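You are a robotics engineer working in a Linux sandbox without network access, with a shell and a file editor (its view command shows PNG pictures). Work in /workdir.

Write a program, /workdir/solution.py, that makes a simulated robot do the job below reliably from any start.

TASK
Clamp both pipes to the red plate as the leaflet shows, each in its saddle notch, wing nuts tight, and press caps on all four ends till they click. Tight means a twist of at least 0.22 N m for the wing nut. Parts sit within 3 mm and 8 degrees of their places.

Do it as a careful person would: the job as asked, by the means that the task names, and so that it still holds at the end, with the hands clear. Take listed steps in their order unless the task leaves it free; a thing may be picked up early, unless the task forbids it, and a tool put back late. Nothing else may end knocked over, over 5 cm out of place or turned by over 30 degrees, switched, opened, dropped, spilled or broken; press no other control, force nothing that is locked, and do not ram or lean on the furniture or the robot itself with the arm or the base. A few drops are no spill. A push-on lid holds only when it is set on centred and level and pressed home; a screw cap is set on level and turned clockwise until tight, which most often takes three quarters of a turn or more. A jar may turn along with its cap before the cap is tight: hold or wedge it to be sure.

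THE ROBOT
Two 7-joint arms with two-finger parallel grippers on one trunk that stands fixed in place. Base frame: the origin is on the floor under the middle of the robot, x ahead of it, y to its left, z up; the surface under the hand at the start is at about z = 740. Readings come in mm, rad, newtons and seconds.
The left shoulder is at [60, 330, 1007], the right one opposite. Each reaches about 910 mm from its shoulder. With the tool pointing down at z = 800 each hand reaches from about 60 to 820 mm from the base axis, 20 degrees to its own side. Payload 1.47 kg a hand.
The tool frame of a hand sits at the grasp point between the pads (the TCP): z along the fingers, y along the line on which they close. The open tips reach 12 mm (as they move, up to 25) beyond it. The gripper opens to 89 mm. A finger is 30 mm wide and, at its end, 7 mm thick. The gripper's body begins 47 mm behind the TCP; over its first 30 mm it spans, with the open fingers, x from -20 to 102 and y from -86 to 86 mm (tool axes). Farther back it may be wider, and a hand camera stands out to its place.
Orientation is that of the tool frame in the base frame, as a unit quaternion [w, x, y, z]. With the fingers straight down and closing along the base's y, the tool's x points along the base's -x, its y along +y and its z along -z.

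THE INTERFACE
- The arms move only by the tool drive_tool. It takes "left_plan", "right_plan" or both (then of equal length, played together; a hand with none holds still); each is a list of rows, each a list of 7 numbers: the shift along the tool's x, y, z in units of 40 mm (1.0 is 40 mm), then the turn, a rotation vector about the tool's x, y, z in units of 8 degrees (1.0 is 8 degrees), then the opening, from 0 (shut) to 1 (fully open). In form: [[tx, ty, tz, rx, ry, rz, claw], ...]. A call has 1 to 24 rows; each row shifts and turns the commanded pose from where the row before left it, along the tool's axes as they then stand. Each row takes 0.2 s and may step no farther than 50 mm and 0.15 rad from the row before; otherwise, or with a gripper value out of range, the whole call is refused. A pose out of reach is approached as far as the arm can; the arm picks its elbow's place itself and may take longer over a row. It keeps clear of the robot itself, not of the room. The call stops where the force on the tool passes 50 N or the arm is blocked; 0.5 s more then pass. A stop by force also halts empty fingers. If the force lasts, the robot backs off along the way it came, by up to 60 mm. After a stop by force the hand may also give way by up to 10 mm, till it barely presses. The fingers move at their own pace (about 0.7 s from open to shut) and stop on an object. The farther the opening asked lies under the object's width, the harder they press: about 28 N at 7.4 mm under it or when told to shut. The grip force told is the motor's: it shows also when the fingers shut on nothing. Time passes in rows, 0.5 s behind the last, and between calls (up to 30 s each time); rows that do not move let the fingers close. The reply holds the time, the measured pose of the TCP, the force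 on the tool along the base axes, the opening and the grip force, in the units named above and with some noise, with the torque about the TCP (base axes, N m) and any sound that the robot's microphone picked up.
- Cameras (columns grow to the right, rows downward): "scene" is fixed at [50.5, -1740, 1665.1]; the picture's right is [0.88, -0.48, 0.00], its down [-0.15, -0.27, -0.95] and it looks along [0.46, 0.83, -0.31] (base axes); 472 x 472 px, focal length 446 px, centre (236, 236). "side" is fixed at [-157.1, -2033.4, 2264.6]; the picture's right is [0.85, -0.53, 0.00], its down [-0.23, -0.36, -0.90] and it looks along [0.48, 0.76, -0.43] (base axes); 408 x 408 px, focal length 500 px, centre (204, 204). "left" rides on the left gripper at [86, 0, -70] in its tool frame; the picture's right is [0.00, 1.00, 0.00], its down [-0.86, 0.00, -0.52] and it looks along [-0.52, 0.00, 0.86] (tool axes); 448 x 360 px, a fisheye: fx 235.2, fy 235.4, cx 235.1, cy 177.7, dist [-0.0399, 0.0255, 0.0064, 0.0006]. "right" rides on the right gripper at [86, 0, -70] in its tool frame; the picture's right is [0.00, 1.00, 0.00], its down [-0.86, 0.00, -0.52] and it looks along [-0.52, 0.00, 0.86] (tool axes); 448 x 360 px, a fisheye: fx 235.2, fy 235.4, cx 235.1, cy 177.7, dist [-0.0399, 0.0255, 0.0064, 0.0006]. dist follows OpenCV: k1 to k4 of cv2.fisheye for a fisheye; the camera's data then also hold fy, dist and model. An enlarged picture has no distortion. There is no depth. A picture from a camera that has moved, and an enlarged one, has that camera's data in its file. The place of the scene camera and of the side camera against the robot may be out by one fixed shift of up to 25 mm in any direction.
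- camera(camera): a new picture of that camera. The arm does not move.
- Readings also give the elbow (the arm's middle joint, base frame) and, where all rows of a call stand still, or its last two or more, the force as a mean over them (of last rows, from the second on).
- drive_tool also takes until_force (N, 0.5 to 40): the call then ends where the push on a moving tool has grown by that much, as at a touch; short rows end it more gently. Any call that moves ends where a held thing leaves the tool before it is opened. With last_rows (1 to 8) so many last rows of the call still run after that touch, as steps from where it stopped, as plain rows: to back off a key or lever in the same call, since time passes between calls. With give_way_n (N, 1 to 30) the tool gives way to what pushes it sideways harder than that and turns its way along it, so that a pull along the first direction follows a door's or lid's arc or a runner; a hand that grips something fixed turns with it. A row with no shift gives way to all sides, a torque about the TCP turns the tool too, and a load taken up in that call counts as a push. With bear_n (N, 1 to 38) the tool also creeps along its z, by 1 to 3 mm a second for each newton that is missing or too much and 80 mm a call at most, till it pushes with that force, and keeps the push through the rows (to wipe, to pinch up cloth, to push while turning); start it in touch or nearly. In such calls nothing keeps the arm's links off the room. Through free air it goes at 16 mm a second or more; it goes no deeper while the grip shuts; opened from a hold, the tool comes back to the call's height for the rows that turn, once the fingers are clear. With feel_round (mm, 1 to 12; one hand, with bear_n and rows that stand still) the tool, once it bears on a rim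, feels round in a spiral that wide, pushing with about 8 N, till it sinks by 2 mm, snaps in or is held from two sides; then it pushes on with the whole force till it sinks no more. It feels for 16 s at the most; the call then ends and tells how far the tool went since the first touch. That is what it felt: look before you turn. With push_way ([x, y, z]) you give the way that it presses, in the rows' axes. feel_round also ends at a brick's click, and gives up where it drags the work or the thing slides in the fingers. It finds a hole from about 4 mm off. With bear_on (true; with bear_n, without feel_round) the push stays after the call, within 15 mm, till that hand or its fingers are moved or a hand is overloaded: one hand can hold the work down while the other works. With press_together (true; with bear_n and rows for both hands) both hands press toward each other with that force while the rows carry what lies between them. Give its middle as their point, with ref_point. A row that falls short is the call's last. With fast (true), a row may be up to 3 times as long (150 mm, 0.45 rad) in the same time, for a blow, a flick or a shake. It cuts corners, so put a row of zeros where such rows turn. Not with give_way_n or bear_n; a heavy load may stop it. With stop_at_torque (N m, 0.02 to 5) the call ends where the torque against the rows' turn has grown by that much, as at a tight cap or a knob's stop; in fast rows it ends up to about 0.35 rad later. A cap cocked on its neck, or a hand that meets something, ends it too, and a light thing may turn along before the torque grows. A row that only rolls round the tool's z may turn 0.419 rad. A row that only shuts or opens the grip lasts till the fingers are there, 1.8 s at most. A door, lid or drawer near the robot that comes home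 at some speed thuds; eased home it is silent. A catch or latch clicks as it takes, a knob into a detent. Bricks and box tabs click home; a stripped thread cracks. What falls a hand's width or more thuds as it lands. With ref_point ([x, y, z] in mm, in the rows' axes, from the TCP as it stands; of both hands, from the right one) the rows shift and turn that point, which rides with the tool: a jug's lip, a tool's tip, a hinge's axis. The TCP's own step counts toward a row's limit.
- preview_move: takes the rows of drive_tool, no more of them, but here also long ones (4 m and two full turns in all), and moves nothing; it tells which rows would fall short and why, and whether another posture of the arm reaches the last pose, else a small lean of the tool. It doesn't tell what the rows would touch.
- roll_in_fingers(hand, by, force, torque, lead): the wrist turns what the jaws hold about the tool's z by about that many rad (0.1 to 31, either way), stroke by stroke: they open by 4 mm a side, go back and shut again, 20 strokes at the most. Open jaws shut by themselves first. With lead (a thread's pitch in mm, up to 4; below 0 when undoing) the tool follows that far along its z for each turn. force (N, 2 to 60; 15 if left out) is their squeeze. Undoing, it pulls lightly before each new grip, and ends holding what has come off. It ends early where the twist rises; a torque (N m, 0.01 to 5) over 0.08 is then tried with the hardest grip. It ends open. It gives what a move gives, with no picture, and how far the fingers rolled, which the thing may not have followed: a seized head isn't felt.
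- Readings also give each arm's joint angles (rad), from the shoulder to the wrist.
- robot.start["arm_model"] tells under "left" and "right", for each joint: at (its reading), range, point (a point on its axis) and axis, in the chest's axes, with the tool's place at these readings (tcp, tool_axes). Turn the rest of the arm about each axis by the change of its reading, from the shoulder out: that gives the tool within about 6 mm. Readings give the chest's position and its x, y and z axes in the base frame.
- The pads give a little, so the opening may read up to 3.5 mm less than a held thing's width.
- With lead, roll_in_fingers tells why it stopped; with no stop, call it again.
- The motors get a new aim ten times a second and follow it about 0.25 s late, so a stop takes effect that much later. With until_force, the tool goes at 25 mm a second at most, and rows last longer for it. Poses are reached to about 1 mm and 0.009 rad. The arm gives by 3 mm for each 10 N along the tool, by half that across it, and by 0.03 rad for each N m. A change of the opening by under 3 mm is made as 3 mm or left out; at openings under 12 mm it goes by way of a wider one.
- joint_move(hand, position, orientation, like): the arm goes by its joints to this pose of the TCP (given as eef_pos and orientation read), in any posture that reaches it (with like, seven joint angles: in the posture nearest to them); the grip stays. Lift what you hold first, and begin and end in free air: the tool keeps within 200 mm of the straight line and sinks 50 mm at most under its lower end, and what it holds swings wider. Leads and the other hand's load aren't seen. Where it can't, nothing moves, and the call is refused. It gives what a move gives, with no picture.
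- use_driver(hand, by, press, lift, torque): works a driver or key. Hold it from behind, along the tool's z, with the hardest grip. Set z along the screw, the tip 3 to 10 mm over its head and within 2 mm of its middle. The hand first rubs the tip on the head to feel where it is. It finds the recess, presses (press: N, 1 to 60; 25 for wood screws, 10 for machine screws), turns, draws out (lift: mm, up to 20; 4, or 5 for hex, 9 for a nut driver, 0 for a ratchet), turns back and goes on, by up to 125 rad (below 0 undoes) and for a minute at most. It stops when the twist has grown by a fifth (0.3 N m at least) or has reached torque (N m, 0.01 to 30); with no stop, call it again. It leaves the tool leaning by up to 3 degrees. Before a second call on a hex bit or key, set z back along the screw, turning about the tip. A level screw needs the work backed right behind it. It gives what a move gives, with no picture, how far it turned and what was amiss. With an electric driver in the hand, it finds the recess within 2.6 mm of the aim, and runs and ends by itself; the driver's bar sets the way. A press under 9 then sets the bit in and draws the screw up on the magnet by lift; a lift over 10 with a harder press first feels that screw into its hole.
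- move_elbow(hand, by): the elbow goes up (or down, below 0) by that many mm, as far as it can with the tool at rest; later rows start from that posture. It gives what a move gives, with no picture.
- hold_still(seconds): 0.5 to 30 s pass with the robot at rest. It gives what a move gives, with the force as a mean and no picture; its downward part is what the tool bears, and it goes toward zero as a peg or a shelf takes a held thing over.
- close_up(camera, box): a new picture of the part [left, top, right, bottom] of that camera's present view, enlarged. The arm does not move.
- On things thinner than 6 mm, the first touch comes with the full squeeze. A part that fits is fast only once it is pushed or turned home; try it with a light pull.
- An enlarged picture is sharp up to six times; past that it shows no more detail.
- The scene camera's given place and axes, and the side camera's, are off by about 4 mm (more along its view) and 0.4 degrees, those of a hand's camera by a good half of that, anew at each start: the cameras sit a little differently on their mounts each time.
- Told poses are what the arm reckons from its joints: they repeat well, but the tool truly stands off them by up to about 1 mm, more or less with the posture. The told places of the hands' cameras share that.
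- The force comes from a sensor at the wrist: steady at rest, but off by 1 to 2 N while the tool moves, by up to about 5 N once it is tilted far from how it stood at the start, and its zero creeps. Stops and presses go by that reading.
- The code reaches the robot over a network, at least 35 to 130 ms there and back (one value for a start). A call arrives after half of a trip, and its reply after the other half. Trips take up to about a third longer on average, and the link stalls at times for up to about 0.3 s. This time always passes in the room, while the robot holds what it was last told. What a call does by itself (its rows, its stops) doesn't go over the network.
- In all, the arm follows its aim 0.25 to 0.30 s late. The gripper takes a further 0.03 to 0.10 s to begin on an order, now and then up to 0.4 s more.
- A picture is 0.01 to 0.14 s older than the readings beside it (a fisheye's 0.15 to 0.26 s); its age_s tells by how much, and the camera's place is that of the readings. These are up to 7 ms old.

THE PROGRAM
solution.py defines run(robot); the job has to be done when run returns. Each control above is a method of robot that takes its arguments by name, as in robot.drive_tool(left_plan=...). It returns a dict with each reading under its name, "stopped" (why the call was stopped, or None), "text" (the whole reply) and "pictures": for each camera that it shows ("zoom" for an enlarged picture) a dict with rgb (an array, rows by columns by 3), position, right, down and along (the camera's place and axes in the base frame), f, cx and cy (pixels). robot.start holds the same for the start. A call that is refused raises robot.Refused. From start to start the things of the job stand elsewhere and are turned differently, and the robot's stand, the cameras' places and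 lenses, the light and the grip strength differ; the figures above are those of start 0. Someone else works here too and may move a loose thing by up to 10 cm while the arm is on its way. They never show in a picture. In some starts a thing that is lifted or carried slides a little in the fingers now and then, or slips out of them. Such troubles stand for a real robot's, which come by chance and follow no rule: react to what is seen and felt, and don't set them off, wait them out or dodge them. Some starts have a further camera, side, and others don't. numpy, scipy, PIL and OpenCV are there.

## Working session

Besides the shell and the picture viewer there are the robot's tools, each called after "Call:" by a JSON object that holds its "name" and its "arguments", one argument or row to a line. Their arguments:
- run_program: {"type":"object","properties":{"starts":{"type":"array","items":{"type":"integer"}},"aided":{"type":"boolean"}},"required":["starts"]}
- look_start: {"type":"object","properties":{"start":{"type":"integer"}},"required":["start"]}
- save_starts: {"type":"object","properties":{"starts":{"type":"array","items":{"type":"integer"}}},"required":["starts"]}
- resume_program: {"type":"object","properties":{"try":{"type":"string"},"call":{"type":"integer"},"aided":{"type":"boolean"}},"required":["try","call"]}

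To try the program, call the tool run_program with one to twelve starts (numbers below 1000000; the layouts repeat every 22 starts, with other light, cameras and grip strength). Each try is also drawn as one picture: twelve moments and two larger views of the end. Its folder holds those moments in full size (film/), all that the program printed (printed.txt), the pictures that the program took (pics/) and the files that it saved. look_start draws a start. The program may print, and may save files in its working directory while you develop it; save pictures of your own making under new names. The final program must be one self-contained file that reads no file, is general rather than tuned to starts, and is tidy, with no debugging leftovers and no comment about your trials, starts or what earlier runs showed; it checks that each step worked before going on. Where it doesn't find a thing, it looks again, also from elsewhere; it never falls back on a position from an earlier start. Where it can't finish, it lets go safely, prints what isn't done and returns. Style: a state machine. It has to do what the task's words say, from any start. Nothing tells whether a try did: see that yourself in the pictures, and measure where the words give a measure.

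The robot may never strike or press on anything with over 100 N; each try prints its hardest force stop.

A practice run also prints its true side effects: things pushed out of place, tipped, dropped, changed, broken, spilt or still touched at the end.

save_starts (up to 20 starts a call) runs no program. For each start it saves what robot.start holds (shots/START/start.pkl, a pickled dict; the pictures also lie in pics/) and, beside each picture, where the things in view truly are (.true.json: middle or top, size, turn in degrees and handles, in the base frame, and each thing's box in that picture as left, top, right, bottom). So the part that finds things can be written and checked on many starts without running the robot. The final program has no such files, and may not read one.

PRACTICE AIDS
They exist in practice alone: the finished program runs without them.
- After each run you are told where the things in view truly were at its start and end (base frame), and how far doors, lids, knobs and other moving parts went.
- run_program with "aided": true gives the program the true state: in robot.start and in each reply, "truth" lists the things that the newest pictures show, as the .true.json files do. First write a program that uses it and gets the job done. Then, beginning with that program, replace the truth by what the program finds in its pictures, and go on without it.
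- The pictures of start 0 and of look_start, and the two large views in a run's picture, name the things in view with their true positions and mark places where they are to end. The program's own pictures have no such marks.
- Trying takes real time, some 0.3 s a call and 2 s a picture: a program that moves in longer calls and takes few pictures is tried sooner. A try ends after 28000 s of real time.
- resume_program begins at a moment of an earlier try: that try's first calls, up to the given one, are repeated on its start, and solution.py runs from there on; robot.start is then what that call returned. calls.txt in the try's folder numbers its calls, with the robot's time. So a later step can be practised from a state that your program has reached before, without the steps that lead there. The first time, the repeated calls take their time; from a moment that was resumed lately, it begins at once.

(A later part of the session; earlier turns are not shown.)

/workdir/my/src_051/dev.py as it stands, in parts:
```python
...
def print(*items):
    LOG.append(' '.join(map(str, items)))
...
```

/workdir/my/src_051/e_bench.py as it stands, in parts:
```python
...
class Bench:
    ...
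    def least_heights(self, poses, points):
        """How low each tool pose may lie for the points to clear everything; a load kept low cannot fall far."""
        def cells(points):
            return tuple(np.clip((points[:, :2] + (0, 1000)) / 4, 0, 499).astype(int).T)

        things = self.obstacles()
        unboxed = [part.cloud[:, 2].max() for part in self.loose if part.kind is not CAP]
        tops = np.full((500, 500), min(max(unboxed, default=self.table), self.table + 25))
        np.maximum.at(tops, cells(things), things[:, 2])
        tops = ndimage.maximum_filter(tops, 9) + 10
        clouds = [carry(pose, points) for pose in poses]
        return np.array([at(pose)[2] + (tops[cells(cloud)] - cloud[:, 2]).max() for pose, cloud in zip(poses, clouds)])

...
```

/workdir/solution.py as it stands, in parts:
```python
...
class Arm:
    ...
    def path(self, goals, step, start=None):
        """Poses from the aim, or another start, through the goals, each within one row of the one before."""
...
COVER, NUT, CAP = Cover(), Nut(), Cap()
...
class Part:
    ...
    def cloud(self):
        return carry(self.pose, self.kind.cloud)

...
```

View /workdir/my/a.png

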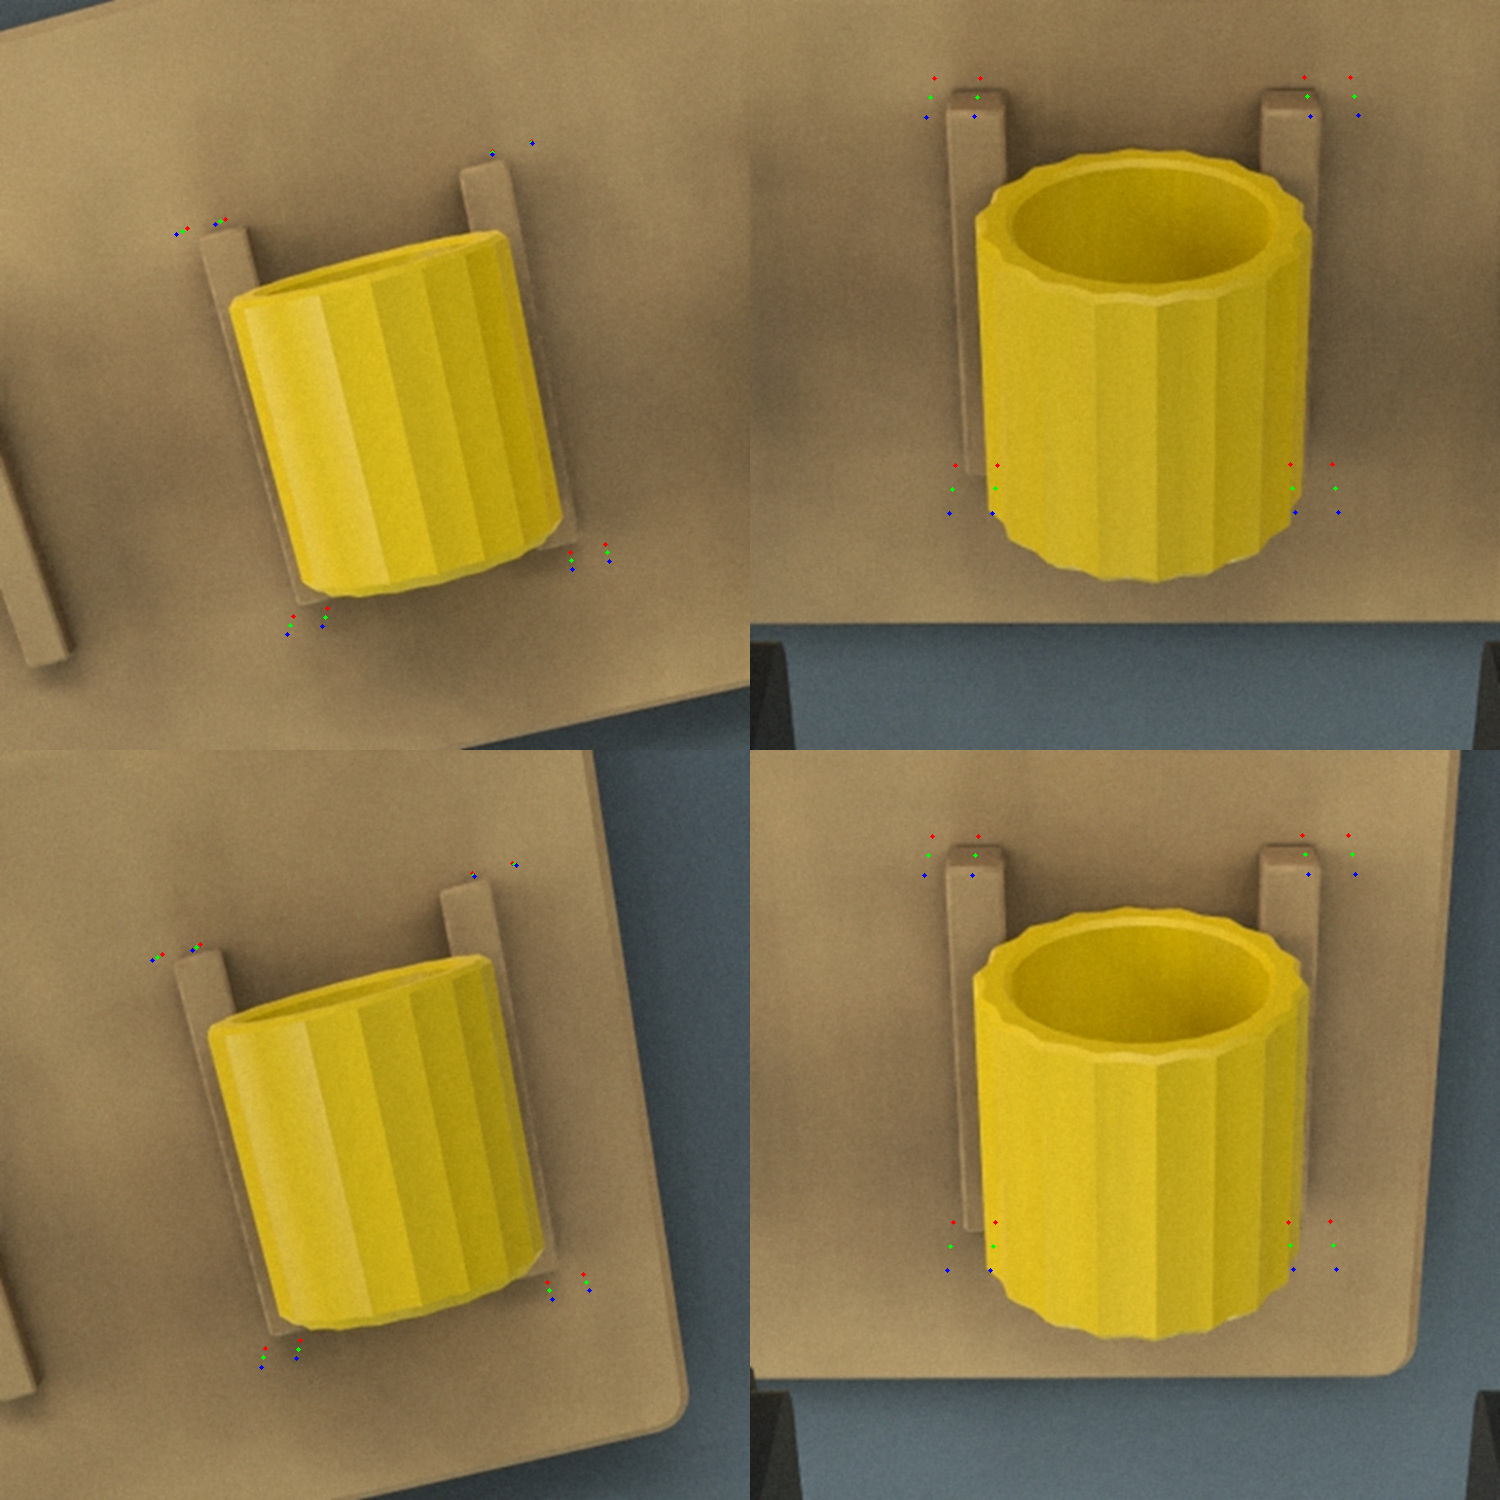

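```bash
cd /workdir/src; grep -n "rack" *.py | grep -v "^t[0-9]*\.py\|^x"; sed -n 70,181p e_bench.py; sed -n 293,380p e_bench.py
```

```text
d_kinds.py:51:    rack_height, least_wood = 0.0, 1.0          # how high it lies on the rack, and how much wood then shows round it
d_kinds.py:70:        """The point of the plate, the rack or the table on which a thing seen at the point would lie."""
d_kinds.py:74:        level = at(plate)[2] if on_plate else view.arm.table + self.rack_height * wood
d_kinds.py:249:    rack_height, least_wood = 6.5, 0.45
d_kinds.py:285:    rack_height, least_wood = 15.5, 0.04
e_bench.py:78:        self.rack = np.zeros((0, 3))
e_bench.py:95:        return np.vstack([self.assembly(), self.rack] + [part.cloud for part in self.loose if part is not besides])
e_bench.py:289:        points = [self.leaflet, self.rack] + [carry(self.plate, PLATE_EDGES)] * (colour == 'any')
e_bench.py:300:        if not len(self.rack):
e_bench.py:301:            self.rack = np.vstack([self.rack] + [carry(at_height(part.pose, self.table), grid((-31, 31), (-31, 31), 6.5, 5))


class Bench:
    """What is known to lie on the table, and the ways over it."""

    def __init__(self, robot):
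        self.arms = self.left, self.right = Arm(robot, 'left'), Arm(robot, 'right')
        self.leaflet = None
        self.rack = np.zeros((0, 3))
        self.loose = []
        self.mounted = []
        self.tried_grips = []

    @property
    def plate(self):
        return self.left.plate

    @property
    def table(self):
        return self.left.table

    def assembly(self):
        return np.vstack([carry(self.plate, PLATE_CLOUD), self.leaflet] + [part.cloud for part in self.mounted])

    def obstacles(self, besides=None):
        return np.vstack([self.assembly(), self.rack] + [part.cloud for part in self.loose if part is not besides])

    def parts(self, kind):
        return [part for part in self.loose if part.kind is kind]

    def wanted(self, kind):
        """How many parts of the kind are not yet mounted."""
        return sum(step.kind is kind for step in STEPS) - sum(part.kind is kind for part in self.mounted)

    def in_the_way(self, part):
        """Whether the part has to be moved while it can still be gripped."""
        room = cKDTree(carry(self.plate, FINISHED_CLOUD)[:, :2]).query(part.middle[:2])[0]
        return room < {NUT: 60 if tilt(part.pose) > UPRIGHT else 38, COVER: 42, UPPER: 42}.get(part.kind, 0)

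    def blockers(self, step):
        """The loose parts of other kinds that lie on the step's place."""
        cloud = carry(self.plate @ step.place, step.kind.cloud)
        tree, bottom = cKDTree(cloud[:, :2]), cloud[:, 2].min()
        return [part for part in self.loose if part.kind is not step.kind and
                ((tree.query(part.cloud[:, :2])[0] < 12) & (part.cloud[:, 2] > bottom + 2)).any()]

    def overhung(self, kind, pose):
        """Whether a part in that pose reaches under the plate."""
        cloud = carry(pose, kind.cloud)
        return (over_plate(self.plate, cloud, 2) & (cloud[:, 2] < self.table + 15)).any()

    def exposed(self):
        """The mounted parts that are still free to shift or to turn on their studs."""
        kinds = [part.kind for part in self.mounted]
        if UPPER not in kinds:
            return self.mounted[:]
        return [part for part in self.mounted if part.kind is COVER
                and not any(nut.kind is NUT and norm(nut.middle - part.middle) < 30 for nut in self.mounted)]

    def neighbours(self, parts):
        """The small loose parts that lie close to any of the parts, nearest first."""
        tree = cKDTree(np.vstack([part.cloud for part in parts]))
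        room = {other: tree.query(other.cloud)[0].min() for other in self.loose
                if other not in parts and other.kind not in PIPES}
        return sorted((other for other in room if room[other] < 30), key=room.get)

    def nearest_arm(self, point):
        return self.left if point[1] > 0 else self.right

    def free_spots(self, besides, room):
        """Points of the table with so much room round them, now and when the job is done."""
        spots = carry(self.plate, grid((FRONT, 60), (-480, 480), -PLATE_HEIGHT, 20))
        taken = [self.obstacles(besides), carry(self.plate, FINISHED_CLOUD)]
        taken += [carry(pipe.pose, grid((0, 140), (-65, 65), 0, 20)) for pipe in self.parts(INNER) + self.parts(OUTER)]
        return spots[cKDTree(np.vstack(taken)[:, :2]).query(spots[:, :2])[0] > room]

    def acquaint(self, arm, height):
        """Let the arm find the plate and calibrate its camera."""
        for x, y, z in ((600, 110, 1070), (540, 0, 1040), (650, 220, 1060)):
            arm.move(arm.within_reach(upright((x, arm.side * y, z), np.pi)), opening=FULL_OPENING)
            view = arm.look()
            plan = Plan(view, 740, (400, -300), (700, 300), 4.0)
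            beside_plate = plan.redraw(view.rgb)[plan.valid & (plan.mask('red') < 0.1)]
            arm.grey = np.float32(np.median(beside_plate, axis=0) / TABLE_TINT)
            view.layers.clear()
            plate = find_plate(view)
            if plate is not None:
                calibrate(arm, plate, height)
                return self.touch_plate(arm)
        raise Trouble('the plate was not found')

    def touch_plate(self, arm):
        """The fingertips tell the plate's height more exactly than the camera, whose seat is set right by it."""
        tool = upright(carry(arm.plate, (-45, 0, tip_reach(0))), np.pi)
        arm.move(at_height(tool, at(arm.aim)[2]), raised(tool, 30), opening=0)
        arm.move(raised(tool, 6), step=10)
        error = at(arm.touch_down(12))[2] - at(tool)[2]
        dev_note('plate touch', error)
        if abs(error) < 3:
            arm.plate, arm.mount = raised(arm.plate, error), raised(arm.mount, -error)
        arm.move(raised(tool, 150))

    def locate_leaflet(self, arm):
        for x, y in ((-30, 0), (-60, 80), (0, -80)):
            point = carry(arm.plate, (x, y, 310))
            arm.move(arm.within_reach(upright(point, arm.easy_yaw(point) - arm.side * 130 * DEG)), opening=FULL_OPENING)
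            foot = find_leaflet(arm.look())
            if foot is not None:
                self.leaflet = carry(foot, LEAFLET_CLOUD)
                return
        raise Trouble('the leaflet was not found')

    def survey(self, turn_number):
        """Look the whole table over; each turn does so from other places."""
        x, y = at(self.plate)[:2] + ((0, 0), (-40, 50), (30, -50))[turn_number % 3]
        for arm in sorted(self.arms, key=lambda arm: arm.parked):
            for ahead, aside in ((140, 130), (-40, 110), (-40, 370), (140, 370)):
                self.overlook(arm, (x + ahead, y + arm.side * aside), 335)
                self.notice(arm.look())
        if not len(self.rack):
            self.rack = np.vstack([self.rack] + [carry(at_height(part.pose, self.table), grid((-31, 31), (-31, 31), 6.5, 5))
                                                 for part in self.parts(CAP) + self.parts(COVER)])

    def notice(self, view, kinds=KINDS, close=False):
        """Add the parts that show in the view; a close view overrules earlier sightings and drops the doubtful ones."""
        eye = at(view.pose)
        reach = 1.3 * (eye[2] - self.table)
        plan = Plan(view, self.table + 10, np.maximum(eye[:2] - reach, (230, -720)), eye[:2] + (reach / 3, reach), 1.5)
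        for part in self.loose[:] if close else ():
            if norm((eye - part.middle)[:2]) < 0.6 * reach and view.shows(carry(part.pose, part.kind.telling), 8).all():
                part.distance = np.inf
                if part.doubtful:
                    self.loose.remove(part)
        for kind in filter(self.wanted, kinds):
            for score, pose in sorted(kind.spot(plan), key=lambda entry: -entry[0]):
                hidden = not view.shows(carry(pose, kind.telling), 8).all()
                part = Part(kind, pose, score, norm(eye - at(pose)) + 300 * hidden)
                same = [other for other in self.loose if norm(other.middle - part.middle)
                        < (kind.spacing if other.kind is kind else min(kind.spacing, other.kind.spacing, 25))]
                if (all(type(other.kind) is type(kind) and part.distance < other.distance - 5 for other in same)
                        and off_sight(view, part.middle, self.lookalikes(kind)) > 14):
                    self.loose = [other for other in self.loose if other not in same] + [part]
        others = cKDTree(self.lookalikes(NUT))
        self.loose = [part for part in self.loose if part.kind is not NUT or others.query(part.middle)[0] > 20]
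        for kind in kinds:
            surplus = sorted(self.parts(kind), key=lambda part: -part.score)[self.wanted(kind):]
            self.loose = [part for part in self.loose if not (part in surplus and part.doubtful)]

    def lookalikes(self, kind):
        """Points on things that might be mistaken for a loose part of that kind."""
        points = [self.leaflet] + [carry(self.plate @ stud, block((0,), (0,), range(0, 50, 7))) for stud in STUDS]
        points += [part.middle for part in self.mounted]
        if kind is NUT:
            points += [part.middle + ring(14, -8, 8) for part in self.parts(CAP)]
        if kind in (NUT, CAP):
            points += [part.kind.hexagons(part.pose) for part in self.loose + self.mounted if part.kind in PIPES]
            points += [part.kind.hexagons(part.pose @ shift(CAP_HOME)) for part in self.mounted if part.kind in PIPES]
        return np.vstack(points)
```

```bash
cd /workdir/src; python3 - <<'EOF'
import sys
sys.path.insert(0,'/workdir/my'); from ed import *
sub('e_bench.py','''        unboxed = [part.cloud[:, 2].max() for part in self.loose if part.kind is not CAP]
        tops = np.full((500, 500), min(max(unboxed, default=self.table), self.table + 25))
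''','''        unboxed = [part.cloud[:, 2].max() - self.table for part in self.loose if part.kind is not CAP]
        tops = np.full((500, 500), self.table + min(max(unboxed + [COVER.rack_height]), 25))
''')
EOF
bash /workdir/my/mk.sh; cd /workdir; diff solution.py my/solution_051.py; python3 -c "import ast;ast.parse(open('/workdir/solution.py').read())"; awk 'length>125' solution.py | wc -l
```

```text
1074,1079d1073
<     def hollow(self, view, pose, end):
<         """Whether the cap's end (1 or -1) shows as a mouth; all colours count, as glare may wash one of them out."""
<         rings = [view.project(carry(pose @ ALONG_X, ring(radius, 10 * end, 36))) for radius in (6.5, 8.9)]
<         inner, rim = (np.log([sample(channel, uv) + 0.3 for channel in cv2.split(view.balanced())]) for uv in rings)
<         return np.median(np.abs(inner - rim).sum(axis=0)) > 0.22
< 
1083c1077,1079
<         return self.hollow(view, pose, end) == (end > 0)
---
>         inner, rim = (sample(view.layer('light'), view.project(carry(pose @ ALONG_X, ring(radius, 10 * end, 36))))
>                       for radius in (6.5, 8.9))
>         return (np.median(np.abs(np.log(inner / rim))) > 0.05) == (end > 0)
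1504,1505c1500,1501
<         unboxed = [part.cloud[:, 2].max() - self.table for part in self.loose if part.kind is not CAP]
<         tops = np.full((500, 500), self.table + min(max(unboxed + [COVER.rack_height]), 25))
---
>         unboxed = [part.cloud[:, 2].max() for part in self.loose if part.kind is not CAP]
>         tops = np.full((500, 500), min(max(unboxed, default=self.table), self.table + 25))
0
```

Call:
{"name": "run_program", "arguments": {
  "starts": [255,263]
}}

```text
start 255: the program ran to its end; ended at 1081 s after 704 calls; force stops 0; side effects: none; picture: runs/052_start255/film.png
truly, at the start (base frame, mm): 
truly, at the end (base frame, mm): clamp half middle [511.0, -135.0, 777.0], turned 90.0 degrees; clamp half middle [510.0, 35.0, 777.0], turned -90.0 degrees; short pipe middle [504.0, -50.0, 784.0], turned -90.0 degrees; long pipe middle [524.0, -50.0, 784.0], turned -90.0 degrees; clamp half middle [511.0, -135.0, 791.0], turned 90.0 degrees; clamp half middle [511.0, 35.0, 791.0], turned 90.0 degrees; cover plate middle [511.0, 35.0, 800.0], turned 90.0 degrees; cover plate middle [511.0, -136.0, 800.0], turned 90.0 degrees; wing nut middle [510.0, 35.0, 812.0], turned 121.0 degrees; wing nut middle [510.0, -135.0, 812.0], turned 88.0 degrees; pipe cap middle [420.0, 55.0, 784.0], turned -90.0 degrees; pipe cap middle [421.0, 15.0, 783.0], turned -90.0 degrees; pipe cap middle [420.0, -115.0, 783.0], turned -90.0 degrees; pipe cap middle [421.0, -155.0, 784.0], turned -90.0 degrees; parts board middle [406.0, -312.0, 748.0], turned -72.0 degrees; leaflet middle [867.0, -108.0, 873.0], turned -89.0 degrees

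start 263: the program ran to its end; ended at 1123 s after 715 calls; force stops 0; side effects: none; picture: runs/052_start263/film.png
truly, at the start (base frame, mm): 
truly, at the end (base frame, mm): clamp half middle [610.0, 35.0, 777.0], turned 89.0 degrees; clamp half middle [609.0, -135.0, 777.0], turned -90.0 degrees; short pipe middle [604.0, -50.0, 784.0], turned -90.0 degrees; long pipe middle [624.0, -50.0, 784.0], turned -90.0 degrees; clamp half middle [610.0, -135.0, 791.0], turned 90.0 degrees; clamp half middle [611.0, 35.0, 791.0], turned 90.0 degrees; cover plate middle [611.0, 35.0, 800.0], turned 90.0 degrees; cover plate middle [611.0, -135.0, 800.0], turned 90.0 degrees; wing nut middle [610.0, 35.0, 812.0], turned 124.0 degrees; wing nut middle [610.0, -135.0, 812.0], turned 178.0 degrees; pipe cap middle [521.0, 56.0, 784.0], turned -90.0 degrees; pipe cap middle [521.0, 16.0, 783.0], turned -90.0 degrees; pipe cap middle [520.0, -114.0, 783.0], turned -90.0 degrees; pipe cap middle [520.0, -154.0, 784.0], turned -90.0 degrees; parts board middle [531.0, -371.0, 748.0], turned -77.0 degrees; leaflet middle [922.0, 16.0, 873.0], turned -82.0 degrees
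```

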